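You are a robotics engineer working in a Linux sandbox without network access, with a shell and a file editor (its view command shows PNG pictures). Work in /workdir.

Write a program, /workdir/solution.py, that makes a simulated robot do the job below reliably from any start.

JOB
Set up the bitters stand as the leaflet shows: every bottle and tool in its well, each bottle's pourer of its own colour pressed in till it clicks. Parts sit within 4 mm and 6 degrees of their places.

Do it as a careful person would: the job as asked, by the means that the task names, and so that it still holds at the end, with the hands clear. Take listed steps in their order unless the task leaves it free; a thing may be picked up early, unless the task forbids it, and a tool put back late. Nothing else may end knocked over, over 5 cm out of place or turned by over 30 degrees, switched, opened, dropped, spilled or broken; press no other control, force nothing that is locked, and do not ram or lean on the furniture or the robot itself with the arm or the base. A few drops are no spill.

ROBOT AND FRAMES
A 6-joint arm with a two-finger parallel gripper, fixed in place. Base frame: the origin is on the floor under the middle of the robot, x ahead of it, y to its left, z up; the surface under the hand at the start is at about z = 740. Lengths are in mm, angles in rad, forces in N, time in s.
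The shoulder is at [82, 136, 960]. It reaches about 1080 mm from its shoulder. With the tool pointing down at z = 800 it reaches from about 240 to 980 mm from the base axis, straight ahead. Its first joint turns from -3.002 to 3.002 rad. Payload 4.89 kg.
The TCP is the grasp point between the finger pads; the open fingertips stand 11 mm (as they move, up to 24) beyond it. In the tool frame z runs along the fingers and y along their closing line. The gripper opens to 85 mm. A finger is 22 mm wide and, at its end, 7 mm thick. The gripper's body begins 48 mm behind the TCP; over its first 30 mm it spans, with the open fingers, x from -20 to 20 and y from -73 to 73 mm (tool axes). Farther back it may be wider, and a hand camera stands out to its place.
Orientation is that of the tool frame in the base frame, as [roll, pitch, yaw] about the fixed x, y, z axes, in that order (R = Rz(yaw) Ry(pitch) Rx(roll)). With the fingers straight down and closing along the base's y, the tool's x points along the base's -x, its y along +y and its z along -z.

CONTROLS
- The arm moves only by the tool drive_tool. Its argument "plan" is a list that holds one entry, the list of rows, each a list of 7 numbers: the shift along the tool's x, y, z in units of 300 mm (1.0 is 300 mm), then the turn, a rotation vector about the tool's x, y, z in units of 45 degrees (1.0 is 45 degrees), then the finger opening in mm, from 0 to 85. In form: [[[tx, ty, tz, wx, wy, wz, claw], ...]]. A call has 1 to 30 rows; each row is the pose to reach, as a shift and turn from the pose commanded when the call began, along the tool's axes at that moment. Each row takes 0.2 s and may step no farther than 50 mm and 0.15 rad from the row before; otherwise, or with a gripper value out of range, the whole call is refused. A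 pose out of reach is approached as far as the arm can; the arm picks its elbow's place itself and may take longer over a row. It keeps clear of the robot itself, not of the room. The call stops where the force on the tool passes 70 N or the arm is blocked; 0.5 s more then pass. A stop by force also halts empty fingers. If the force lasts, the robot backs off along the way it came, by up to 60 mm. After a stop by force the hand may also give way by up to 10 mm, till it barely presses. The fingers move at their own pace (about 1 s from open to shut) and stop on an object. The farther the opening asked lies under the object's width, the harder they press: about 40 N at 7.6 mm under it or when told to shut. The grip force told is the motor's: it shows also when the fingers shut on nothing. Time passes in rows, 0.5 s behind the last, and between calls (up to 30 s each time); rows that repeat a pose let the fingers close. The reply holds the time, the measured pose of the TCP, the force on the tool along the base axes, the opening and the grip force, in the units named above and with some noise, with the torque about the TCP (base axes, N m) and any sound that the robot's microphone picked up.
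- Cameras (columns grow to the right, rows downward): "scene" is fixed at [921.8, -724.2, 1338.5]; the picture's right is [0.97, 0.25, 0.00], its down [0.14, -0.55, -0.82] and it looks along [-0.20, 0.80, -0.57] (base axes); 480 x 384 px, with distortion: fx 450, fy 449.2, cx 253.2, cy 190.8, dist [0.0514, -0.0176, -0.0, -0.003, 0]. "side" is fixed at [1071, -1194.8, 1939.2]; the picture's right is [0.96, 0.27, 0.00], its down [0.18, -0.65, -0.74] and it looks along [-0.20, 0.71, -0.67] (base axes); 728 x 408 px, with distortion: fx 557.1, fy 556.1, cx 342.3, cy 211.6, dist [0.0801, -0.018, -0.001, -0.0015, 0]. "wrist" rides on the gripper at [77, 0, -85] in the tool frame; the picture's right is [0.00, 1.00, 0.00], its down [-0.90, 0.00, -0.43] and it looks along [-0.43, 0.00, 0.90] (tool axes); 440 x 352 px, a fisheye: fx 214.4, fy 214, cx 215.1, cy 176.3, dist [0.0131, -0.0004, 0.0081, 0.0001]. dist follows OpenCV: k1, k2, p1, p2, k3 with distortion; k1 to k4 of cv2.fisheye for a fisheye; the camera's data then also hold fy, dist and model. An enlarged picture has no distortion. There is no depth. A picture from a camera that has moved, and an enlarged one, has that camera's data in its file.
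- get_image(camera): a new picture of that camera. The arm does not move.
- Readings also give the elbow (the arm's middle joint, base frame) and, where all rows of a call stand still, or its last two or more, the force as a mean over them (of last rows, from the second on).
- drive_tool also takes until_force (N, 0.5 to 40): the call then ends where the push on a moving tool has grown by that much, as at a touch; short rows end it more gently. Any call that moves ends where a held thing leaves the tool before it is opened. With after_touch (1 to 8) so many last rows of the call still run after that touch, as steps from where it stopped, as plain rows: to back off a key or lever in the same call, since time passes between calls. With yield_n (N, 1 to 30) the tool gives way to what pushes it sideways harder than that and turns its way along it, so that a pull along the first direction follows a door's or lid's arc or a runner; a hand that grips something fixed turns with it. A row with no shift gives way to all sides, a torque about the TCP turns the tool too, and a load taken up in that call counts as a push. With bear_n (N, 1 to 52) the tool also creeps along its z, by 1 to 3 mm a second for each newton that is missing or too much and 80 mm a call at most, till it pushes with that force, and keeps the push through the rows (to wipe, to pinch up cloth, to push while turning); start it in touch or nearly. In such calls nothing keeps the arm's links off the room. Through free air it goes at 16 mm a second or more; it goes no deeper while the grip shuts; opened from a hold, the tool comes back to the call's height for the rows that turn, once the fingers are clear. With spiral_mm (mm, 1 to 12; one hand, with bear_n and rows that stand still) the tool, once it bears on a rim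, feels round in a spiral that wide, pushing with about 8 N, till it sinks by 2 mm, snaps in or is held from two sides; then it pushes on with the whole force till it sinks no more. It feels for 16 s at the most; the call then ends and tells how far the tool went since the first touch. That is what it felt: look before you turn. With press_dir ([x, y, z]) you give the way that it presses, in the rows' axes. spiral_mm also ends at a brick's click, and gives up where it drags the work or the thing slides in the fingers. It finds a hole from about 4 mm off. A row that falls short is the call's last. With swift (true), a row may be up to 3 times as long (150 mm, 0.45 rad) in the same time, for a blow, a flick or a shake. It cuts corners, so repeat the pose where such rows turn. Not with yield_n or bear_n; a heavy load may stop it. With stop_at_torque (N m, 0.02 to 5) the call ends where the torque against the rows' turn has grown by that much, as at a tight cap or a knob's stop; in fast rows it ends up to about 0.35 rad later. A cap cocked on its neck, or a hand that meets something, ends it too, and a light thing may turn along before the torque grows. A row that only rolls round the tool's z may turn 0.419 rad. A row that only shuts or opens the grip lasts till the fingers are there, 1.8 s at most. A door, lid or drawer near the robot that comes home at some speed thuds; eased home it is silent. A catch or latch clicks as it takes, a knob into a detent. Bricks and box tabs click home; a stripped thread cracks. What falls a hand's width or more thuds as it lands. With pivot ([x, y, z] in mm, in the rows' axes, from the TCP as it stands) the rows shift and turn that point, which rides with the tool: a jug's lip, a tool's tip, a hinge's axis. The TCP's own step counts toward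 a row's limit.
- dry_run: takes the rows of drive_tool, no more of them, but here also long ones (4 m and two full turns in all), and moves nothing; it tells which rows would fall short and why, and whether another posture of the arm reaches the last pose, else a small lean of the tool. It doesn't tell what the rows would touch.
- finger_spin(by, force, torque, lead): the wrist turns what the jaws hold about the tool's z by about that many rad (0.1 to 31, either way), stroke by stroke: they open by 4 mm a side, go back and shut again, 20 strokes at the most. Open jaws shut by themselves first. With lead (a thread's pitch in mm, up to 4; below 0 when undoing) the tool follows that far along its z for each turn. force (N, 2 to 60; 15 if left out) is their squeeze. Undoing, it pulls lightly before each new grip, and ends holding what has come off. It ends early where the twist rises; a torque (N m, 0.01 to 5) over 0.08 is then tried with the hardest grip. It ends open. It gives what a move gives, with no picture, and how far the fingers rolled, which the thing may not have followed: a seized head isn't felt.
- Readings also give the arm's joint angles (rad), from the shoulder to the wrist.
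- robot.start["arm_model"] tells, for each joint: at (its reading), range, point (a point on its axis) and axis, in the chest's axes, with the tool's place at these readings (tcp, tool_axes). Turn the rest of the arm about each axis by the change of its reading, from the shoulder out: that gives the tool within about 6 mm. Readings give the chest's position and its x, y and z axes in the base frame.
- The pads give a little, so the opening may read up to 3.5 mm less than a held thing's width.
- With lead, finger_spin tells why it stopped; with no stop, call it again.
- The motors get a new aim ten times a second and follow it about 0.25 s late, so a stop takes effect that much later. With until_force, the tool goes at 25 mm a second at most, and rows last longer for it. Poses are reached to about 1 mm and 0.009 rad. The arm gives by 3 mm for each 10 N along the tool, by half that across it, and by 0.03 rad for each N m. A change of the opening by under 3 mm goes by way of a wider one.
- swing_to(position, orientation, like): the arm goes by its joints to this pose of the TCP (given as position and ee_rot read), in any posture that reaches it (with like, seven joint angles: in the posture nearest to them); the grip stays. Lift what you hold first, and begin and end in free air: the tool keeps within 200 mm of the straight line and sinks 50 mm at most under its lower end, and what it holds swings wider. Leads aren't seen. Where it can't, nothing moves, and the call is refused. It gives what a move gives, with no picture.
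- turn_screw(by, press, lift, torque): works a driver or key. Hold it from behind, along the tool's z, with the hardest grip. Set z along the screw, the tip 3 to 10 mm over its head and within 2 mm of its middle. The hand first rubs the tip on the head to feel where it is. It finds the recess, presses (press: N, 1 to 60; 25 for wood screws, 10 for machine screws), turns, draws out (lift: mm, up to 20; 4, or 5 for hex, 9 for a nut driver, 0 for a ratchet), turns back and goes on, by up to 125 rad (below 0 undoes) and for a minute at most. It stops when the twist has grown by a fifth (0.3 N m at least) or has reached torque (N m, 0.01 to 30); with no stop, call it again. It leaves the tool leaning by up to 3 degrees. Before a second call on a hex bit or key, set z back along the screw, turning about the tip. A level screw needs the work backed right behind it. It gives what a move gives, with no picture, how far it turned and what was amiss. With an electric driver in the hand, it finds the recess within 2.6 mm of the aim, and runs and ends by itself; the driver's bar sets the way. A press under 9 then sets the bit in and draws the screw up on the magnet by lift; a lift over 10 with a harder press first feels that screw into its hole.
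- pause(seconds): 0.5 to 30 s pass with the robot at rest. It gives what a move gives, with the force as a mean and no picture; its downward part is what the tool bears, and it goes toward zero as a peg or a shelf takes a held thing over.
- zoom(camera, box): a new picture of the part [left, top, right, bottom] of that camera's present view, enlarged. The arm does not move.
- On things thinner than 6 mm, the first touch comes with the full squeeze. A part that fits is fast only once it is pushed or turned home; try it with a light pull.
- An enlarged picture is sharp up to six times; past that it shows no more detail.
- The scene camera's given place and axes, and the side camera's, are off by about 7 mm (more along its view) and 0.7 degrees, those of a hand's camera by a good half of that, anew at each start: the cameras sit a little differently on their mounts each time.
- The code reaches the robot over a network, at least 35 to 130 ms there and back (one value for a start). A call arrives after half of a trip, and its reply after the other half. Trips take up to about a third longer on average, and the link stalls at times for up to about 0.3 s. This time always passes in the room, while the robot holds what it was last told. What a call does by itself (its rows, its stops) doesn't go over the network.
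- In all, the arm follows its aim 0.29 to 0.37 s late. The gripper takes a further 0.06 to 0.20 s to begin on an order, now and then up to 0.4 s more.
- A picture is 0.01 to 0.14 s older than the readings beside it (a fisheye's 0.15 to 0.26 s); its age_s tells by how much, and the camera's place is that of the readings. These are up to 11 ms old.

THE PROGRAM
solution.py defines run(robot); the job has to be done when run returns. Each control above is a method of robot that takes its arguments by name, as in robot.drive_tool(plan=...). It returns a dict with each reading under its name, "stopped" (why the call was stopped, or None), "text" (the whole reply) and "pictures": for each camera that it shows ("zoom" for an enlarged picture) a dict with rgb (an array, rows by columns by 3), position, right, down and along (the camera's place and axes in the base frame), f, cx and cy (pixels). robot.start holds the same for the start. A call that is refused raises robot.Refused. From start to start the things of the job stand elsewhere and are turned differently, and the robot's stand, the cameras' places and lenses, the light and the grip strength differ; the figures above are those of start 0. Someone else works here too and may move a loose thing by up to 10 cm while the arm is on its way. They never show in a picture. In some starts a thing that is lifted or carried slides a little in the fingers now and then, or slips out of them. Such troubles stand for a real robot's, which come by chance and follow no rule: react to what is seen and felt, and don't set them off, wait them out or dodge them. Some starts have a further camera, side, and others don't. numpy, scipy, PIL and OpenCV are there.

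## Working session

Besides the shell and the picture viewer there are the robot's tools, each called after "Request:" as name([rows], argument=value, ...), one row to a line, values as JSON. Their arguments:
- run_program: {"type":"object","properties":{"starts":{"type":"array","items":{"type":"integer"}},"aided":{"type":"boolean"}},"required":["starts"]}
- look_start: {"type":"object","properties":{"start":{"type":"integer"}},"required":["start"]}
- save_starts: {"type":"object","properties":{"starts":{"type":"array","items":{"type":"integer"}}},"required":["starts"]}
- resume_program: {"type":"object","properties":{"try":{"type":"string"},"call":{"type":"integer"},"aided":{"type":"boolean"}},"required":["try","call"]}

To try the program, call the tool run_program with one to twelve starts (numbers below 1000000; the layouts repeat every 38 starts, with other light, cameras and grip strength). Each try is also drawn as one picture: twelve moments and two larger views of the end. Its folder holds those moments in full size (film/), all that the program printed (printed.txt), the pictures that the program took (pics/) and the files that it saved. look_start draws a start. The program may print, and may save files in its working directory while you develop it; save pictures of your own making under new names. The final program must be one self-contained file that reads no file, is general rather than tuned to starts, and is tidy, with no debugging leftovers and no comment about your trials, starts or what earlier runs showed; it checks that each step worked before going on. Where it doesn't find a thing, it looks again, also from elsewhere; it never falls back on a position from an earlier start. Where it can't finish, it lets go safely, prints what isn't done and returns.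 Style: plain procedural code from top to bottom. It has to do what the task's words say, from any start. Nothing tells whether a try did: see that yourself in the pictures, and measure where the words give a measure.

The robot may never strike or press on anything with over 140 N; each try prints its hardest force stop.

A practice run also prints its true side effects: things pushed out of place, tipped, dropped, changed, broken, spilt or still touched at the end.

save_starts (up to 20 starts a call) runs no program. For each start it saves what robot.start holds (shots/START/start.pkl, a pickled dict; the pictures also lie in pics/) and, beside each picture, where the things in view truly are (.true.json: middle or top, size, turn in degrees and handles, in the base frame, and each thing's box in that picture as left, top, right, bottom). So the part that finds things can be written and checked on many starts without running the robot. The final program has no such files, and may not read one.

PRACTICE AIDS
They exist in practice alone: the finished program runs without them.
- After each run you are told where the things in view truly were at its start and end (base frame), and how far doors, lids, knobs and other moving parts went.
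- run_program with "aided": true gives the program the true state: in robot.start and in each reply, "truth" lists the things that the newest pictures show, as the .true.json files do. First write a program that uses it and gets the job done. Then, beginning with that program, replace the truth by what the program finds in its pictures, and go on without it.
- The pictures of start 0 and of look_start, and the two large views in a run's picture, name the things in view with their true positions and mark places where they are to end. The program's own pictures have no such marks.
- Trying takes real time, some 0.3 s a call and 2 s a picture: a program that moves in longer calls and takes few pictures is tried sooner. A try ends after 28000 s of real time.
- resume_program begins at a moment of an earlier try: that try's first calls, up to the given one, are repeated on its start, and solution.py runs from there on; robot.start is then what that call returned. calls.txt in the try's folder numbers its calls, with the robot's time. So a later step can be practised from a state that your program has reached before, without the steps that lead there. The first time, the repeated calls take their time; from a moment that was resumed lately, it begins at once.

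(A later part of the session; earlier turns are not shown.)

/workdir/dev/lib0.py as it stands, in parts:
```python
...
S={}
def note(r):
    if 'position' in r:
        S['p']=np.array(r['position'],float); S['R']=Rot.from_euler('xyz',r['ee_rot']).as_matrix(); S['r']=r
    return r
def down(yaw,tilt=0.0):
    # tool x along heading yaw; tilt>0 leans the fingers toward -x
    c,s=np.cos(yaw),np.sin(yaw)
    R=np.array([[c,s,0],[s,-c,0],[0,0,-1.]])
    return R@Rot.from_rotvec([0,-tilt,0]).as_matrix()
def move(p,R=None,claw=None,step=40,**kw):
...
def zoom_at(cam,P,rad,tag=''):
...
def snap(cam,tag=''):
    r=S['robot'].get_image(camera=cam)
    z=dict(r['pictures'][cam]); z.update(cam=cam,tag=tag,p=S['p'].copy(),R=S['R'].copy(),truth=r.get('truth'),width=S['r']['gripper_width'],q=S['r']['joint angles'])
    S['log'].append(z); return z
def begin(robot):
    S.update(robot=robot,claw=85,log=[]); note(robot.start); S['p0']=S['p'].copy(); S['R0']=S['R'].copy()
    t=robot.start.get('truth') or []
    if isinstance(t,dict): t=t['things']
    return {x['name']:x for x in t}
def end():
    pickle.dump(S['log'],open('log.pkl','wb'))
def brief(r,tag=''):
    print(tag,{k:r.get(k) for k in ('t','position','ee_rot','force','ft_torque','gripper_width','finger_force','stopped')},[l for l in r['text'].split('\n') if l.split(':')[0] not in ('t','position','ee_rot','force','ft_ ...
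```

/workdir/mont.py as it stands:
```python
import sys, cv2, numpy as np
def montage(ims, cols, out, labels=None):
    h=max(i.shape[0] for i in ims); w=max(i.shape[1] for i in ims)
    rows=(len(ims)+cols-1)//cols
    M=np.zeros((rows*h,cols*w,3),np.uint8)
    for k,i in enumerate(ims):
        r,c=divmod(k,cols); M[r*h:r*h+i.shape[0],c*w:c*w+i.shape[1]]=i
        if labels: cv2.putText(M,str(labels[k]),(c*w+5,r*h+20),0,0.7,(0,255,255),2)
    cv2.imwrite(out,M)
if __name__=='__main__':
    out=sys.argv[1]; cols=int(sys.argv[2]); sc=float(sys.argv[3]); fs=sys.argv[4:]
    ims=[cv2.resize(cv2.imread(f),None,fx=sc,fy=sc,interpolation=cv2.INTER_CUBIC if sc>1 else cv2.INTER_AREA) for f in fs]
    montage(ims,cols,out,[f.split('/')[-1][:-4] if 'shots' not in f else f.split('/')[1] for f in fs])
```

View /workdir/v/a.png

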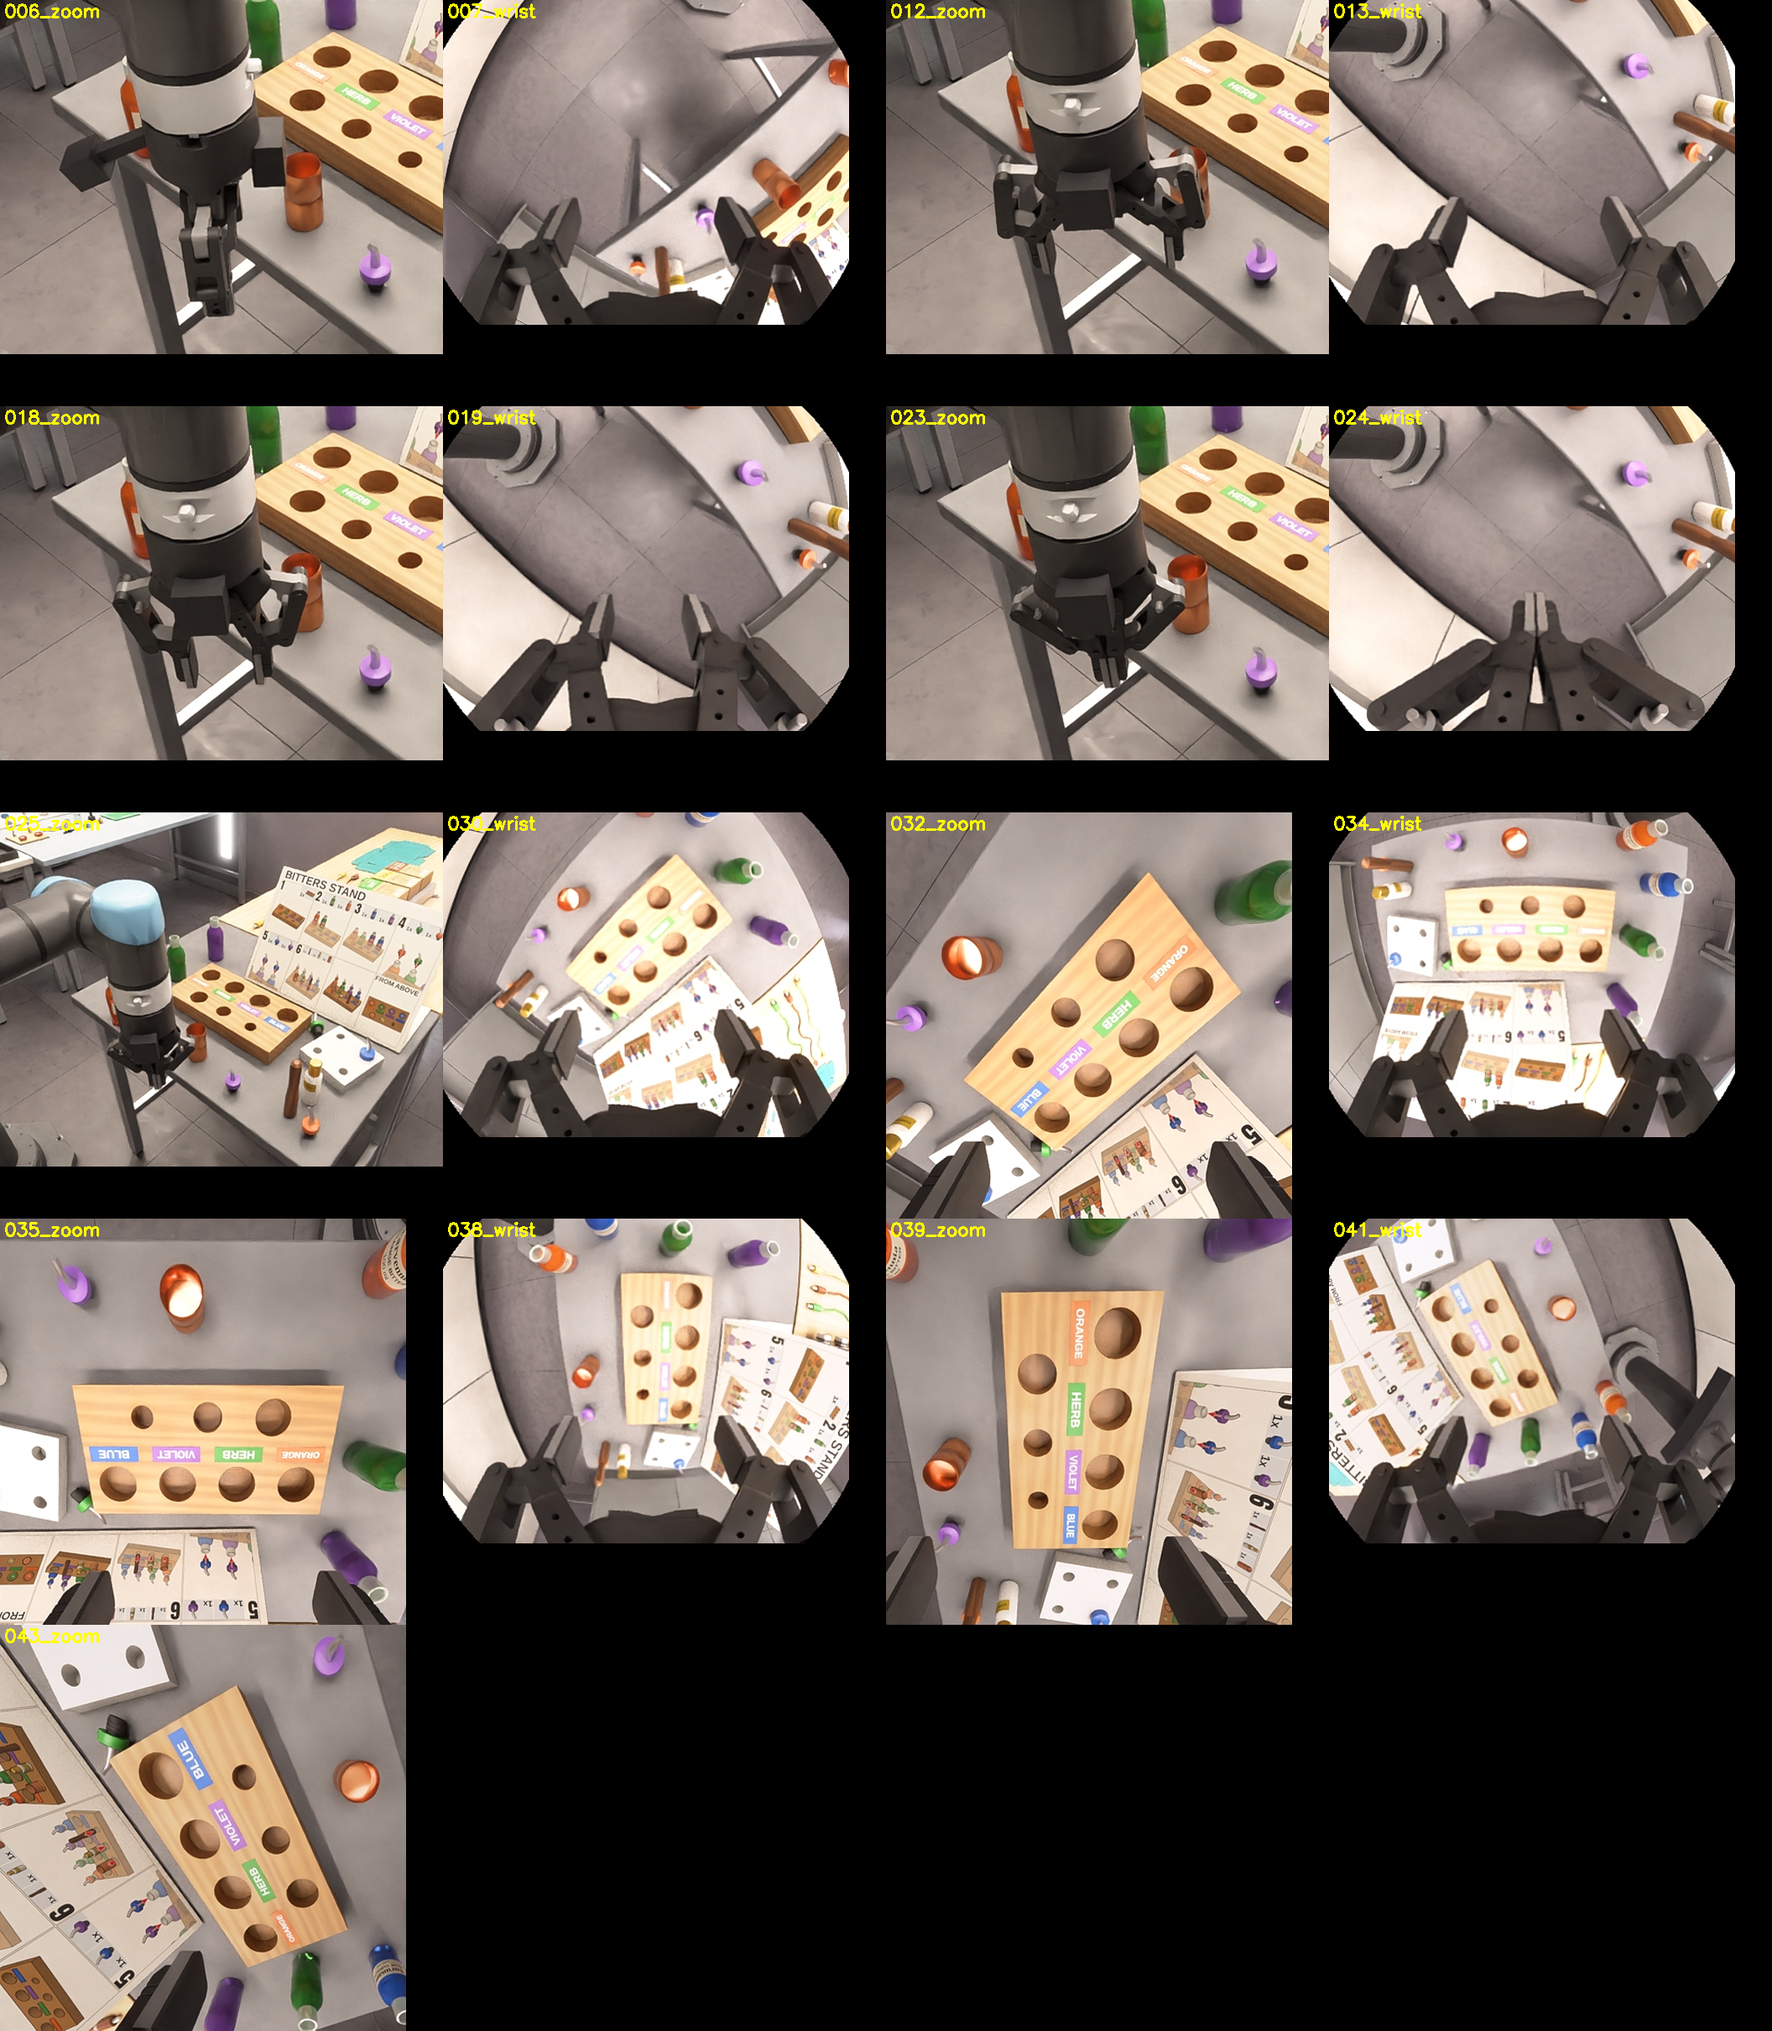

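```bash
cd /workdir; cat > dev/geo.py <<'E'
import numpy as np, cv2, pickle, glob
from scipy.spatial.transform import Rotation as Rot
def proj(pic,P):
    q=(np.atleast_2d(P)-pic['position'])@np.array([pic['right'],pic['down'],pic['along']]).T
    a=q[...,:2]/q[...,2:]; r=np.linalg.norm(a,axis=-1,keepdims=True)+1e-9; k=pic.get('dist')
    if k is not None:
        if pic['model']=='fisheye':
            t=np.arctan(r); a=a/r*t*(1+k[0]*t**2+k[1]*t**4+k[2]*t**6+k[3]*t**8)
        else: a=a*(1+k[0]*r**2+k[1]*r**4)
    return a*[pic['f'],pic.get('fy',pic['f'])]+[pic['cx'],pic['cy']]
def rect(pic,o,ex,ey,xr,yr,s):
    X,Y=np.meshgrid(np.arange(xr[0],xr[1],1/s),np.arange(yr[1],yr[0],-1/s))
    u=proj(pic,np.array(o)+X[...,None]*ex+Y[...,None]*ey).astype(np.float32)
    im=cv2.remap(pic['rgb'][...,::-1].copy(),u[...,0],u[...,1],cv2.INTER_CUBIC)
    return im
def grid(im,xr,yr,s,step):
    for x in np.arange(np.ceil(xr[0]/step)*step,xr[1],step):
        c=int(round((x-xr[0])*s)); im[::4,c]=(0,255,255) if x else (0,0,255); cv2.putText(im,str(int(x)),(c+2,12),0,0.35,(0,255,255),1)
    for y in np.arange(np.ceil(yr[0]/step)*step+step*(yr[0]%step==0),yr[1],step):
        c=int(round((yr[1]-y)*s)); im[c,::4]=(0,255,255) if y else (0,0,255); cv2.putText(im,str(int(y)),(2,c-2),0,0.35,(0,255,255),1)
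    return im
def last(k=-1): return sorted(glob.glob('/workdir/runs/*'))[k]
E
cat > dev/t1.py <<'E'
import sys; sys.path.insert(0,'dev')
from geo import *
L=pickle.load(open('runs/005_start2/log.pkl','rb'))
print(type(L[-1]['truth']), L[-1]['truth'][0] if isinstance(L[-1]['truth'],list) else L[-1]['truth'])
a=np.radians(-45); ex=np.array([np.cos(a),np.sin(a),0]); ey=np.array([-np.sin(a),np.cos(a),0])
ims=[]
for p in L:
    if p['cam']=='wrist':
        print(p['tag'],np.round(p['R'].T@(p['position']-p['p']),2),np.round(p['R'].T@p['along'],4),np.round(p['R'].T@p['right'],4),p['f'],p['cx'],p['cy'])
    if p['tag']=='stand':
        ims.append(grid(rect(p,[785,-14,780],ex,ey,(-170,170),(-95,95),2.5),(-170,170),(-95,95),2.5,20))
cv2.imwrite('v/a.png',np.vstack([np.hstack(ims[:2]),np.hstack(ims[2:])]))
E
python3 dev/t1.py
```

```text
<class 'list'> {'name': 'bitters stand', 'centre': [785.0, -14.0, 760.0], 'size': [310.0, 160.0, 40.0], 'yaw': -45.0, 'tilt': 0, 'foot_top_z': [740.0, 780.0]}
grip [ 76.2    0.32 -84.4 ] [-4.288e-01 -8.000e-04  9.034e-01] [9.0e-04 1.0e+00 1.4e-03] 214.4 215.1 176.3
grip [ 77.2    0.16 -84.4 ] [-0.4315 -0.0011  0.9021] [0.0013 1.     0.0018] 214.4 215.1 176.3
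grip [ 77.1    0.56 -84.5 ] [-0.4318 -0.001   0.902 ] [0.001  1.     0.0017] 214.4 215.1 176.3
grip [ 77.03   0.25 -84.65] [-4.301e-01 -7.000e-04  9.028e-01] [0.0011 1.     0.0012] 214.4 215.1 176.3
survey [ 76.7    0.14 -84.2 ] [-0.4286 -0.001   0.9035] [-1.e-04  1.e+00  1.e-03] 214.4 215.1 176.3
stand [ 7.68e+01 -6.00e-02 -8.42e+01] [-4.289e-01 -8.000e-04  9.033e-01] [-1.e-04  1.e+00  8.e-04] 328.1 217.5 296.0
survey [ 7.639e+01 -6.000e-02 -8.417e+01] [-4.292e-01  9.000e-04  9.032e-01] [ 5.e-04  1.e+00 -8.e-04] 214.4 215.1 176.3
stand [ 7.639e+01  8.000e-02 -8.427e+01] [-4.294e-01  5.000e-04  9.031e-01] [ 0.e+00  1.e+00 -6.e-04] 300.9 220.1 326.3
survey [ 76.87   0.73 -84.4 ] [-0.4291 -0.0015  0.9032] [0.0015 1.     0.0024] 214.4 215.1 176.3
stand [ 76.87   0.73 -84.3 ] [-0.429  -0.0014  0.9032] [0.0024 1.     0.0025] 335.7 162.6 282.7
survey [ 76.83  -0.32 -84.54] [-0.4289  0.0017  0.9033] [-1.0e-04  1.0e+00 -1.7e-03] 214.4 215.1 176.3
stand [ 76.7   -0.26 -84.54] [-0.4288  0.0014  0.9034] [-7.0e-04  1.0e+00 -1.8e-03] 320.6 326.6 294.7
```

View /workdir/v/a.png

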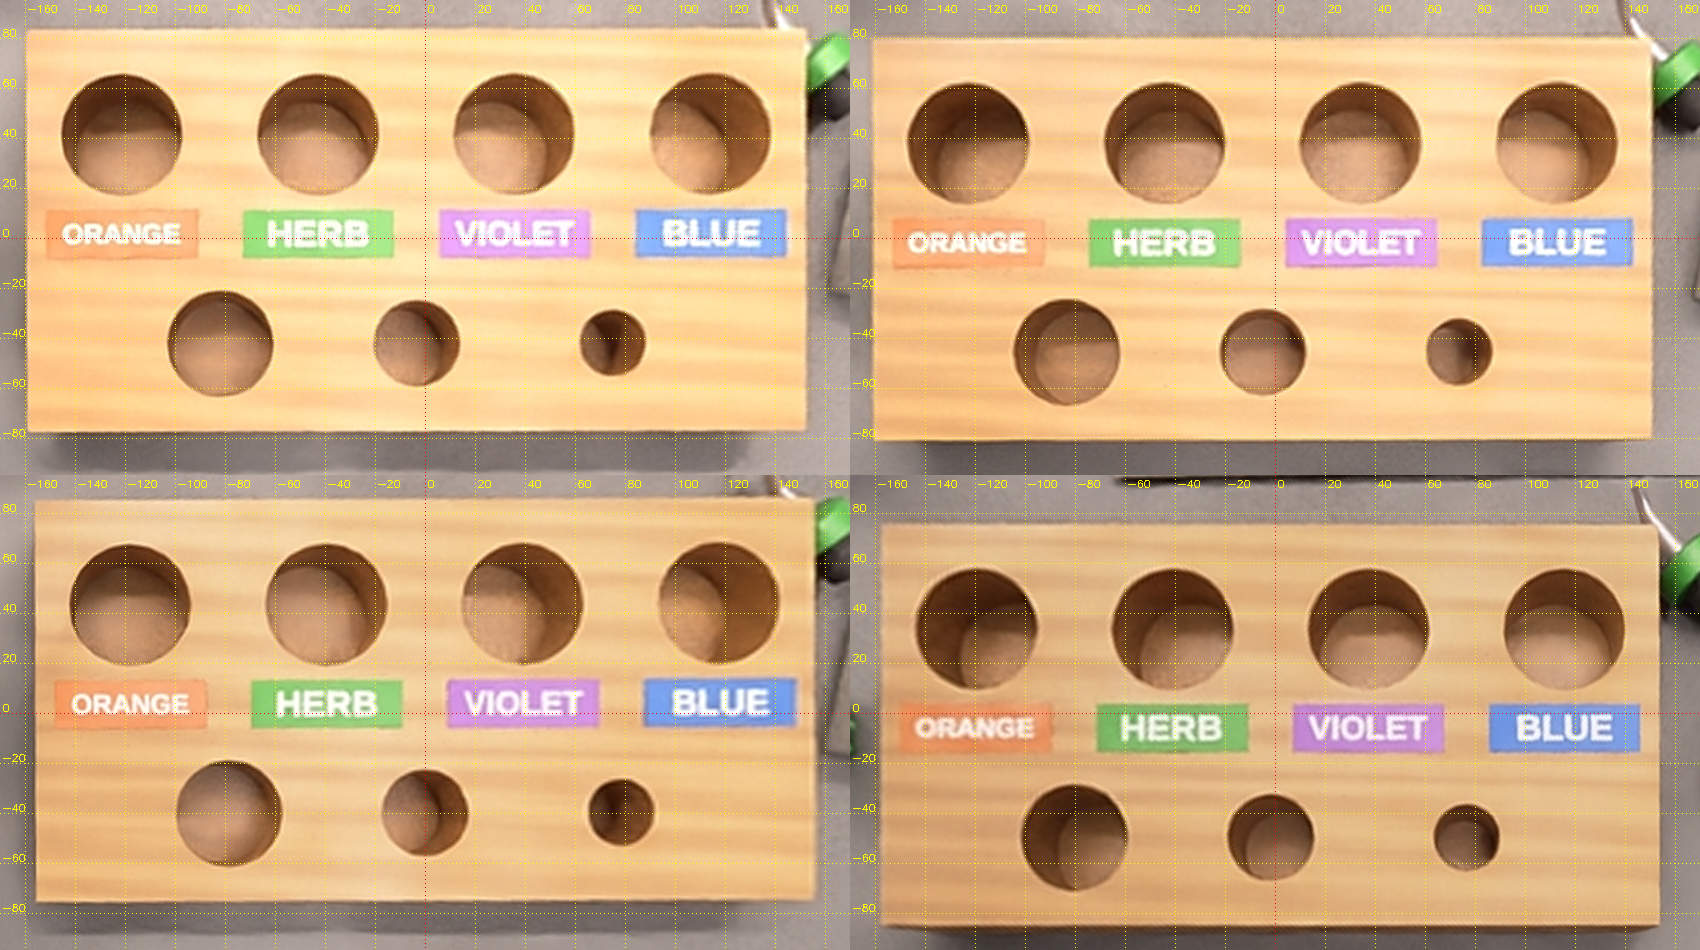

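```bash
cd /workdir; cat dev/lib0.py > solution.py; cat >> solution.py <<'E'
def run(robot):
    T=begin(robot)
    C={'p':S['p'].copy(),'R':S['R'].copy()}
    def err(tag):
        print(tag,S['r']['t'],np.round(S['p']-C['p'],1),np.round(1000*Rot.from_matrix(S['R']@C['R'].T).as_rotvec(),0),S['r'].get('mean force'))
    def cmd(p,R,hold=0,step=40):
        d=C['R'].T@(np.array(p,float)-C['p']); w=Rot.from_matrix(C['R'].T@R).as_rotvec()
        n=int(max(1,np.ceil(np.linalg.norm(d)/step),np.ceil(np.linalg.norm(w)/0.14)))
        rows=[[*(d*k/n/300),*(w*k/n/(np.pi/4)),85] for k in list(range(1,n+1))+[n]*hold]
        note(robot.drive_tool(plan=[[[float(v) for v in x] for x in rows]])); C['p']=np.array(p,float); C['R']=R
    cmd([600,-50,1000],down(np.pi)); err('big')
    for k in range(4): note(robot.pause(seconds=0.5)); err(' pause')
    cmd([700,-50,950],down(np.pi+.7),hold=3); err('big hold')
    for k in range(2): note(robot.pause(seconds=0.5)); err(' pause')
    for d in ([0,.5,0],[0,.5,0],[0,.5,0],[0,-.5,0],[0,-.5,0],[0,-.5,0],[0,-.5,0],[0,-2,0],[0,2,0],[.5,0,0],[.5,0,0],[-.5,0,0],[-.5,0,0],[-2,0,0],[2,0,0],[0,0,-10],[0,0,-10],[0,0,-30],[0,0,50],[0,0,0]):
        cmd(C['p']+d,C['R'],hold=2); err(str(d))
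    note(robot.pause(seconds=5)); err(' pause')
    cmd([600,-50,1000],down(np.pi),hold=3); err('big')
    cmd([600,-50,900],down(np.pi),hold=3,step=10); err('down')
    cmd([600,-50,1000],down(np.pi),hold=3,step=10); err('up')
    r=robot.get_image(camera='wrist'); print(r.keys(), r['text'][:200])
E
```

```text
(no output)
```

Request:
run_program(starts=[9], aided=true)

```text
start 9: the program ran to its end; ended at 53 s after 33 calls; force stops 0; side effects: none; picture: runs/006_start9/film.png
truly, at the start (base frame, mm): bitters stand middle [688.0, -6.0, 760.0], turned -44.0 degrees; small orange bottle middle [463.0, 191.0, 802.0], turned -37.0 degrees; small green bottle middle [669.0, 268.0, 802.0], turned -175.0 degrees; small purple bottle middle [550.0, -113.0, 802.0], turned 179.0 degrees; small blue bottle middle [409.0, 122.0, 802.0], turned 63.0 degrees; thimble measure middle [788.0, -194.0, 778.0], turned -161.0 degrees; citrus mister middle [862.0, -282.0, 791.0], turned 28.0 degrees; wooden muddler middle [748.0, -247.0, 808.0], turned 154.0 degrees; orange pourer middle [615.0, -183.0, 773.0], turned 174.0 degrees; green pourer middle [851.0, -217.0, 773.0], turned 82.0 degrees; purple pourer middle [791.0, -322.0, 773.0], turned 28.0 degrees; blue pourer middle [660.0, -146.0, 773.0], turned -137.0 degrees
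truly, at the end (base frame, mm): bitters stand middle [688.0, -6.0, 760.0], turned -44.0 degrees; small orange bottle middle [463.0, 191.0, 802.0], turned -37.0 degrees; small green bottle middle [669.0, 268.0, 802.0], turned -175.0 degrees; small purple bottle middle [550.0, -113.0, 802.0], turned 179.0 degrees; small blue bottle middle [409.0, 122.0, 802.0], turned 63.0 degrees; thimble measure middle [788.0, -194.0, 778.0], turned -161.0 degrees; citrus mister middle [862.0, -282.0, 791.0], turned 28.0 degrees; wooden muddler middle [748.0, -247.0, 808.0], turned 154.0 degrees; orange pourer middle [615.0, -183.0, 773.0], turned 174.0 degrees; green pourer middle [851.0, -217.0, 773.0], turned 82.0 degrees; purple pourer middle [791.0, -322.0, 773.0], turned 28.0 degrees; blue pourer middle [660.0, -146.0, 773.0], turned -137.0 degrees; bitters leaflet middle [898.0, 100.0, 873.0], turned -44.0 degrees; pourer block middle [884.0, -141.0, 753.0], turned -45.0 degrees
big 2.6 [ 3.3 -0.5  1. ] [-2.  2. -0.] None
 pause 3.6 [ 3.3 -0.6  1. ] [-1.  0. -0.] [0.16, -0.03, 0.32]
 pause 4.7 [ 3.3 -0.6  1. ] [-1.  0. -0.] [-0.46, 0.14, 0.08]
 pause 5.7 [ 3.3 -0.6  1. ] [-1.  0. -0.] [0.07, 0.29, -0.02]
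 pause 6.7 [ 3.3 -0.6  1. ] [-1.  0. -0.] [-0.03, -0.14, -0.02]
big hold 9.3 [1.6 0.7 0.2] [-0.  3. -1.] [0.16, 0.14, 0.16]
 pause 10.3 [1.6 0.7 0.2] [-0.  3. -1.] [-0.07, -0.13, 0.08]
 pause 11.4 [1.6 0.7 0.2] [-0.  3. -1.] [0.15, 0.07, -0.19]
[0, 0.5, 0] 12.7 [1.6 0.2 0.2] [-0.  3. -1.] [0.02, -0.04, 0.11]
[0, 0.5, 0] 14.1 [0.5 0.6 0.3] [-0.  3. -1.] [0.06, 0.12, 0.06]
[0, 0.5, 0] 15.4 [0.5 0.1 0.3] [-0.  3. -1.] [0.1, -0.03, 0.07]
[0, -0.5, 0] 16.7 [0.5 0.6 0.3] [-0.  3. -1.] [-0.13, 0.15, -0.19]
[0, -0.5, 0] 18.1 [0.5 1.1 0.3] [-0.  3. -1.] [0.3, -0.01, -0.24]
[0, -0.5, 0] 19.4 [0.9 0.6 0. ] [-0.  3. -1.] [0.03, -0.04, 0.25]
[0, -0.5, 0] 20.8 [0.9 1.1 0. ] [-0.  3. -1.] [-0.12, 0.28, 0.22]
[0, -2, 0] 22.1 [-0.4  0.5  0.2] [-0.  3. -1.] [0.11, -0.08, -0.27]
[0, 2, 0] 23.4 [0.4 0.6 0. ] [-0.  3. -1.] [0.1, 0.01, -0.01]
[0.5, 0, 0] 24.8 [-0.1  0.6  0. ] [-0.  3. -1.] [-0.02, 0.01, 0.01]
[0.5, 0, 0] 26.1 [0.3 0.7 1.1] [-0.  3. -1.] [0.29, -0.31, -0.07]
[-0.5, 0, 0] 27.5 [0.8 0.9 0.3] [-0.  3. -1.] [0.12, 0.12, -0.09]
[-0.5, 0, 0] 28.8 [0.2 0.7 0.3] [-0.  3. -1.] [-0.03, 0.01, 0.06]
[-2, 0, 0] 30.2 [0.3 0.  0.2] [-0.  3. -1.] [-0.1, -0.02, -0.11]
[2, 0, 0] 31.5 [0.3 0.5 0.2] [-0.  3. -1.] [0.05, 0.02, 0.01]
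[0, 0, -10] 32.9 [ 0.3  0.6 -0.7] [-0.  3. -1.] [0.07, 0.13, -0.19]
[0, 0, -10] 34.2 [0.4 0.4 1.4] [-0.  3. -1.] [-0.03, 0.11, -0.14]
[0, 0, -30] 35.5 [ 1.5  1.7 -0.1] [-0.  3. -1.] [0.46, 0.04, 0.01]
[0, 0, 50] 37.1 [-0.8  1.3  2. ] [-0.  3. -1.] [-0.34, -0.02, 0.37]
[0, 0, 0] 38.4 [-0.8  1.3  1.9] [-0.  3. -1.] [-0.11, 0.02, -0.01]
 pause 44.0 [-0.8  1.3  1.9] [-0.  3. -1.] [0.05, -0.07, 0.0]
big 46.5 [0.5 1.  1. ] [-4.  4.  4.] [-0.49, -0.24, 0.4]
down 49.9 [ 0.4 -0.6 -1.4] [-4.  4.  4.] [0.08, -0.03, -0.13]
up 53.2 [2.  0.1 0.8] [-4.  4.  4.] [-0.01, 0.16, 0.15]
dict_keys(['stopped', 'text', 'taken', 'truth', 'pictures']) taken
```

```bash
cd /workdir; d=$(ls -d runs/* | tail -1); head -12 $d/printed.txt
```

```text
big 2.6 [ 3.3 -0.5  1. ] [-2.  2. -0.] None
 pause 3.6 [ 3.3 -0.6  1. ] [-1.  0. -0.] [0.16, -0.03, 0.32]
 pause 4.7 [ 3.3 -0.6  1. ] [-1.  0. -0.] [-0.46, 0.14, 0.08]
 pause 5.7 [ 3.3 -0.6  1. ] [-1.  0. -0.] [0.07, 0.29, -0.02]
 pause 6.7 [ 3.3 -0.6  1. ] [-1.  0. -0.] [-0.03, -0.14, -0.02]
big hold 9.3 [1.6 0.7 0.2] [-0.  3. -1.] [0.16, 0.14, 0.16]
 pause 10.3 [1.6 0.7 0.2] [-0.  3. -1.] [-0.07, -0.13, 0.08]
 pause 11.4 [1.6 0.7 0.2] [-0.  3. -1.] [0.15, 0.07, -0.19]
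[0, 0.5, 0] 12.7 [1.6 0.2 0.2] [-0.  3. -1.] [0.02, -0.04, 0.11]
[0, 0.5, 0] 14.1 [0.5 0.6 0.3] [-0.  3. -1.] [0.06, 0.12, 0.06]
[0, 0.5, 0] 15.4 [0.5 0.1 0.3] [-0.  3. -1.] [0.1, -0.03, 0.07]
[0, -0.5, 0] 16.7 [0.5 0.6 0.3] [-0.  3. -1.] [-0.13, 0.15, -0.19]
```

```bash
cd /workdir; cat >> dev/lib0.py <<'E'
def hold(claw=None,n=3):
    if claw is not None: S['claw']=claw
    return note(S['robot'].drive_tool(plan=[[[0,0,0,0,0,0,S['claw']]]*n]))
def fine(p,R,off=(0,0,0),tol=0.5):
    p=np.array(p,float); off=np.array(off,float)
    for k in range(8):
        e=p+R@off-S['p']-S['R']@off
        if np.linalg.norm(e[:2])<tol and abs(e[2])<1.5: break
        move(S['p']+e*(1 if k<2 else .7),S['R'])
    print('fine',k,np.round(e,1))
def truth():
    r=S['robot'].get_image(camera='scene'); return {x['name']:x for x in r['truth']}
E
cat dev/lib0.py > solution.py; cat >> solution.py <<'E'
def run(robot):
    T=begin(robot)
    st=np.array(T['bitters stand']['centre'],float); a=np.radians(T['bitters stand']['yaw'])
    ex=np.array([np.cos(a),np.sin(a),0]); ey=np.array([-np.sin(a),np.cos(a),0])
    Y=np.radians(225)
    move([560,-150,1060],down(np.pi))
    for yaw,off,z in ((np.radians(135),[-40,0],1050),(np.radians(225),[0,0],1050),(np.radians(315),[-60,-60],1050),(np.radians(225),[0,0],950)):
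        move([st[0]+off[0],st[1]+off[1],z],down(yaw)); hold()
        snap('wrist','survey'); zoom_at('wrist',st+[0,0,20],190,'stand')
    move([st[0],st[1],1050])
    # oblique views of the parts
    for n,rad in (('small purple bottle',75),('orange pourer',40),('blue pourer',40),('wooden muddler',80),('thimble measure',50),('citrus mister',60),('purple pourer',40)):
        c=np.array(T[n]['centre'],float); R=down(np.radians(205 if 'mister' not in n and 'thimble' not in n else 290),np.radians(35))
        cam=c-260*(R@np.array([-.3,0,.95])); p=cam-R@np.array([77,0,-85.]); 
        move([*p[:2],1000],R); move([*p[:2],max(p[2],905)],R); hold(); zoom_at('wrist',c,rad,n); move([*p[:2],1000],R)
    b=np.array(T['small orange bottle']['centre'],float); R=down(Y)
    move([*b[:2],1000],R); move([*b[:2],920],R,claw=50); hold(); zoom_at('wrist',b+[0,0,30],60,'bottle top')
    fine([*b[:2],920],R); move([*b[:2],866],R,step=15); brief(hold(0,8),'grip'); zoom_at('wrist',b+[0,0,30],60,'bottle held')
    move([*b[:2],980],R,step=25); brief(hold(),'lifted'); zoom_at('wrist',S['p']-[0,0,40],60,'bottle held'); zoom_at('scene',S['p']-[0,0,30],110,'bottle held')
    print(truth()['small orange bottle'])
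    w=st-117*ex+38*ey
    move([*w[:2],980],R); move([*w[:2],912],R,step=15); fine([*w[:2],912],R,(0,0,126)); zoom_at('scene',w+[0,0,40],80,'bottle over')
    brief(move([*w[:2],865],R,step=5,until_force=6),'insert'); brief(hold())
    brief(hold(45,5),'open'); print(truth()['small orange bottle'])
    move([*w[:2],1000],R)
    q=np.array(T['orange pourer']['centre'],float)
    move([*q[:2],1000],R); move([*(q[:2]-(R@[77,0,0])[:2]),850],R); hold(); zoom_at('wrist',q,30,'pourer above')
    move([*q[:2],830],R,claw=50); fine([*q[:2],830],R); zoom_at('wrist',q,35,'pourer top')
    move([*q[:2],778],R,step=15); brief(hold(0,8),'grip'); move([*q[:2],850],R,step=25); hold()
    zoom_at('wrist',S['p']-[0,0,5],35,'pourer held'); zoom_at('scene',S['p']-[0,0,5],70,'pourer held'); print(truth()['orange pourer'])
    move([*q[:2],970],R); move([*w[:2],970],R); move([*w[:2],920],R,step=15); fine([*w[:2],920],R,(0,0,38))
    for k in range(12):
        r=move(S['p']-[0,0,3],R,step=3); brief(r,'press')
        if r['force'][2]>40: break
    zoom_at('scene',S['p']-[0,0,5],70,'pressed'); print(truth()['orange pourer'])
    move(S['p']+[0,0,4],R); brief(hold(50,5)); move([*w[:2],980],R); zoom_at('scene',w+[0,0,120],70,'pressed'); print(truth()['orange pourer'])
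    end()
E
```

```text
(no output)
```

Request:
run_program(starts=[9], aided=true)

```text
start 9: the program ran to its end; ended at 137 s after 123 calls; force stops 0; side effects: none; picture: runs/007_start9/film.png
truly, at the start (base frame, mm): bitters stand middle [688.0, -6.0, 760.0], turned -44.0 degrees; small orange bottle middle [463.0, 191.0, 802.0], turned -37.0 degrees; small green bottle middle [669.0, 268.0, 802.0], turned -175.0 degrees; small purple bottle middle [550.0, -113.0, 802.0], turned 179.0 degrees; small blue bottle middle [409.0, 122.0, 802.0], turned 63.0 degrees; thimble measure middle [788.0, -194.0, 778.0], turned -161.0 degrees; citrus mister middle [862.0, -282.0, 791.0], turned 28.0 degrees; wooden muddler middle [748.0, -247.0, 808.0], turned 154.0 degrees; orange pourer middle [615.0, -183.0, 773.0], turned 174.0 degrees; green pourer middle [851.0, -217.0, 773.0], turned 82.0 degrees; purple pourer middle [791.0, -322.0, 773.0], turned 28.0 degrees; blue pourer middle [660.0, -146.0, 773.0], turned -137.0 degrees
truly, at the end (base frame, mm): bitters stand middle [688.0, -6.0, 760.0], turned -44.0 degrees; small orange bottle middle [629.0, 102.0, 810.0], turned -38.0 degrees; small green bottle middle [669.0, 268.0, 802.0], turned -175.0 degrees; small purple bottle middle [550.0, -113.0, 802.0], turned 179.0 degrees; small blue bottle middle [409.0, 122.0, 802.0], turned 63.0 degrees; thimble measure middle [788.0, -194.0, 778.0], turned -161.0 degrees; citrus mister middle [862.0, -282.0, 791.0], turned 28.0 degrees; wooden muddler middle [748.0, -247.0, 808.0], turned 154.0 degrees; orange pourer middle [629.0, 102.0, 889.0], turned 173.0 degrees; green pourer middle [851.0, -217.0, 773.0], turned 82.0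 degrees; purple pourer middle [791.0, -322.0, 773.0], turned 28.0 degrees; blue pourer middle [660.0, -146.0, 773.0], turned -137.0 degrees; bitters leaflet middle [898.0, 100.0, 873.0], turned -44.0 degrees; pourer block middle [884.0, -141.0, 753.0], turned -45.0 degrees; green coupling middle [853.0, 383.0, 749.0], turned 136.0 degrees; brown coupling middle [827.0, 424.0, 749.0], turned 136.0 degrees
force': 27.0, 'stopped': None} []
press {'t': 123.3, 'position': [630.2, 101.8, 907.8], 'ee_rot': [-3.142, -0.002, -2.351], 'force': [-1.1, 0.5, 0.4], 'ft_torque': [0.0, 0.02, 0.02], 'gripper_width': 29.7, 'finger_force': 26.7, 'stopped': None} []
press {'t': 124.2, 'position': [631.0, 102.0, 904.6], 'ee_rot': [-3.136, 0.005, -2.351], 'force': [0.3, -0.9, -0.5], 'ft_torque': [-0.01, 0.04, 0.03], 'gripper_width': 29.7, 'finger_force': 26.8, 'stopped': None} []
press {'t': 125.3, 'position': [631.0, 102.2, 901.8], 'ee_rot': [3.142, -0.002, -2.36], 'force': [-0.5, 0.0, 0.2], 'ft_torque': [-0.03, -0.01, 0.01], 'gripper_width': 29.7, 'finger_force': 26.9, 'stopped': None} []
press {'t': 126.3, 'position': [630.6, 102.1, 898.6], 'ee_rot': [3.142, -0.002, -2.36], 'force': [0.4, 0.2, 0.3], 'ft_torque': [0.04, 0.01, 0.0], 'gripper_width': 29.7, 'finger_force': 27.4, 'stopped': None} []
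press {'t': 127.2, 'position': [630.9, 102.2, 895.8], 'ee_rot': [3.141, -0.002, -2.351], 'force': [-0.4, 0.0, -0.8], 'ft_torque': [-0.01, -0.04, 0.02], 'gripper_width': 29.7, 'finger_force': 26.8, 'stopped': None} []
press {'t': 128.6, 'position': [630.1, 102.2, 894.0], 'ee_rot': [3.14, 0.0, -2.358], 'force': [-1.9, -0.4, 4.5], 'ft_torque': [-0.02, -0.02, 0.0], 'gripper_width': 29.7, 'finger_force': 26.8, 'stopped': None} ['heard: snap']
press {'t': 129.5, 'position': [630.2, 101.7, 894.0], 'ee_rot': [3.138, 0.002, -2.358], 'force': [-2.9, 0.6, 8.9], 'ft_torque': [0.07, 0.13, 0.01], 'gripper_width': 29.7, 'finger_force': 26.9, 'stopped': None} []
press {'t': 130.6, 'position': [630.2, 102.0, 894.0], 'ee_rot': [3.14, 0.002, -2.358], 'force': [-4.0, 0.6, 15.8], 'ft_torque': [0.06, 0.2, 0.01], 'gripper_width': 29.7, 'finger_force': 26.5, 'stopped': None} []
press {'t': 131.8, 'position': [630.9, 102.2, 893.8], 'ee_rot': [-3.135, 0.004, -2.351], 'force': [-4.5, -0.1, 25.0], 'ft_torque': [0.04, 0.21, 0.01], 'gripper_width': 29.7, 'finger_force': 26.6, 'stopped': None} []
{'name': 'orange pourer', 'centre': [631.0, 102.0, 889.0], 'size': [30.0, 30.0, 67.0], 'yaw': 174.0, 'tilt': 1, 'foot_top_z': [855.0, 922.0]}
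 {'t': 135.8, 'position': [631.2, 102.2, 893.8], 'ee_rot': [-3.136, 0.004, -2.358], 'force': [-0.4, -0.7, -0.8], 'ft_torque': [-0.03, -0.02, 0.03], 'gripper_width': 50.1, 'finger_force': 0.1, 'stopped': None} ['mean force: [0.18, 0.19, 0.0]']
{'name': 'orange pourer', 'centre': [629.0, 102.0, 889.0], 'size': [30.0, 30.0, 67.0], 'yaw': 173.0, 'tilt': 0, 'foot_top_z': [855.0, 922.0]}
```

```bash
cd /workdir; d=$(ls -d runs/* | tail -1); head -22 $d/printed.txt | cut -c1-330; python3 mont.py v/a.png 5 0.85 $(ls $d/pics/*zoom.png | tail -n +5)
```

```text
fine 1 [-0.3  0.3  0.8]
grip {'t': 72.2, 'position': [465.2, 191.7, 865.6], 'ee_rot': [-3.138, -0.001, -2.354], 'force': [0.0, 0.0, 0.2], 'ft_torque': [0.01, -0.02, -0.02], 'gripper_width': 25.2, 'finger_force': 27.2, 'stopped': None} ['mean force: [-0.27, 0.08, -0.19]']
lifted {'t': 75.7, 'position': [461.4, 191.9, 981.0], 'ee_rot': [3.14, 0.0, -2.36], 'force': [0.2, -1.1, -2.3], 'ft_torque': [-0.01, -0.01, 0.01], 'gripper_width': 25.2, 'finger_force': 26.7, 'stopped': None} ['mean force: [-0.06, 0.1, -1.93]']
{'name': 'small orange bottle', 'centre': [459.0, 191.0, 918.0], 'size': [46.0, 46.0, 125.0], 'yaw': -38.0, 'tilt': 1, 'foot_top_z': [855.0, 981.0]}
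fine 7 [ 0.5  0.2 -0.7]
stopped stopped in row 10: the force on the tool changed by as much as was asked; the commanded pose now lies on the row's line, as far along as the tool got
insert {'t': 89.6, 'position': [629.7, 102.3, 873.8], 'ee_rot': [-3.14, -0.002, -2.354], 'force': [0.4, 0.3, -2.3], 'ft_torque': [0.07, -0.02, 0.04], 'gripper_width': 25.2, 'finger_force': 26.8, 'stopped': "stopped in row 10: the force on the tool changed by as much as was asked; the commanded pose now lies on the row's line, as
 {'t': 90.9, 'position': [629.8, 102.3, 874.2], 'ee_rot': [-3.14, -0.002, -2.354], 'force': [-0.1, -0.3, -1.8], 'ft_torque': [0.02, -0.06, 0.0], 'gripper_width': 25.2, 'finger_force': 27.0, 'stopped': None} ['mean force: [0.16, 0.34, -2.38]']
open {'t': 93.0, 'position': [629.8, 102.3, 874.2], 'ee_rot': [-3.14, -0.002, -2.354], 'force': [0.0, -0.8, 0.4], 'ft_torque': [-0.01, 0.04, 0.0], 'gripper_width': 44.9, 'finger_force': 0.0, 'stopped': None} ['mean force: [0.14, 0.17, -0.14]']
{'name': 'small orange bottle', 'centre': [628.0, 101.0, 810.0], 'size': [46.0, 46.0, 125.0], 'yaw': -37.0, 'tilt': 0, 'foot_top_z': [748.0, 873.0]}
fine 2 [-0.1  0.3 -0.6]
grip {'t': 107.7, 'position': [614.5, -181.5, 778.7], 'ee_rot': [3.138, 0.002, -2.358], 'force': [-0.1, 0.9, 0.7], 'ft_torque': [0.0, 0.01, 0.02], 'gripper_width': 29.7, 'finger_force': 26.1, 'stopped': None} ['mean force: [0.05, 0.0, 0.26]']
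{'name': 'orange pourer', 'centre': [616.0, -183.0, 845.0], 'size': [30.0, 30.0, 67.0], 'yaw': 174.0, 'tilt': 0, 'foot_top_z': [811.0, 878.0]}
fine 4 [0.2 0.3 0.5]
press {'t': 120.4, 'position': [631.4, 102.6, 916.3], 'ee_rot': [3.142, -0.002, -2.351], 'force': [-0.6, -0.5, 0.3], 'ft_torque': [-0.04, 0.0, -0.01], 'gripper_width': 29.7, 'finger_force': 26.7, 'stopped': None} []
press {'t': 121.4, 'position': [631.0, 102.6, 913.1], 'ee_rot': [3.135, 0.004, -2.36], 'force': [0.6, -0.7, -0.1], 'ft_torque': [-0.02, -0.02, 0.01], 'gripper_width': 29.7, 'finger_force': 27.1, 'stopped': None} []
press {'t': 122.3, 'position': [630.0, 102.4, 911.2], 'ee_rot': [-3.142, -0.002, -2.36], 'force': [-0.9, 0.2, -0.6], 'ft_torque': [-0.01, 0.0, -0.01], 'gripper_width': 29.7, 'finger_force': 27.0, 'stopped': None} []
press {'t': 123.3, 'position': [630.2, 101.8, 907.8], 'ee_rot': [-3.142, -0.002, -2.351], 'force': [-1.1, 0.5, 0.4], 'ft_torque': [0.0, 0.02, 0.02], 'gripper_width': 29.7, 'finger_force': 26.7, 'stopped': None} []
press {'t': 124.2, 'position': [631.0, 102.0, 904.6], 'ee_rot': [-3.136, 0.005, -2.351], 'force': [0.3, -0.9, -0.5], 'ft_torque': [-0.01, 0.04, 0.03], 'gripper_width': 29.7, 'finger_force': 26.8, 'stopped': None} []
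press {'t': 125.3, 'position': [631.0, 102.2, 901.8], 'ee_rot': [3.142, -0.002, -2.36], 'force': [-0.5, 0.0, 0.2], 'ft_torque': [-0.03, -0.01, 0.01], 'gripper_width': 29.7, 'finger_force': 26.9, 'stopped': None} []
press {'t': 126.3, 'position': [630.6, 102.1, 898.6], 'ee_rot': [3.142, -0.002, -2.36], 'force': [0.4, 0.2, 0.3], 'ft_torque': [0.04, 0.01, 0.0], 'gripper_width': 29.7, 'finger_force': 27.4, 'stopped': None} []
press {'t': 127.2, 'position': [630.9, 102.2, 895.8], 'ee_rot': [3.141, -0.002, -2.351], 'force': [-0.4, 0.0, -0.8], 'ft_torque': [-0.01, -0.04, 0.02], 'gripper_width': 29.7, 'finger_force': 26.8, 'stopped': None} []
```

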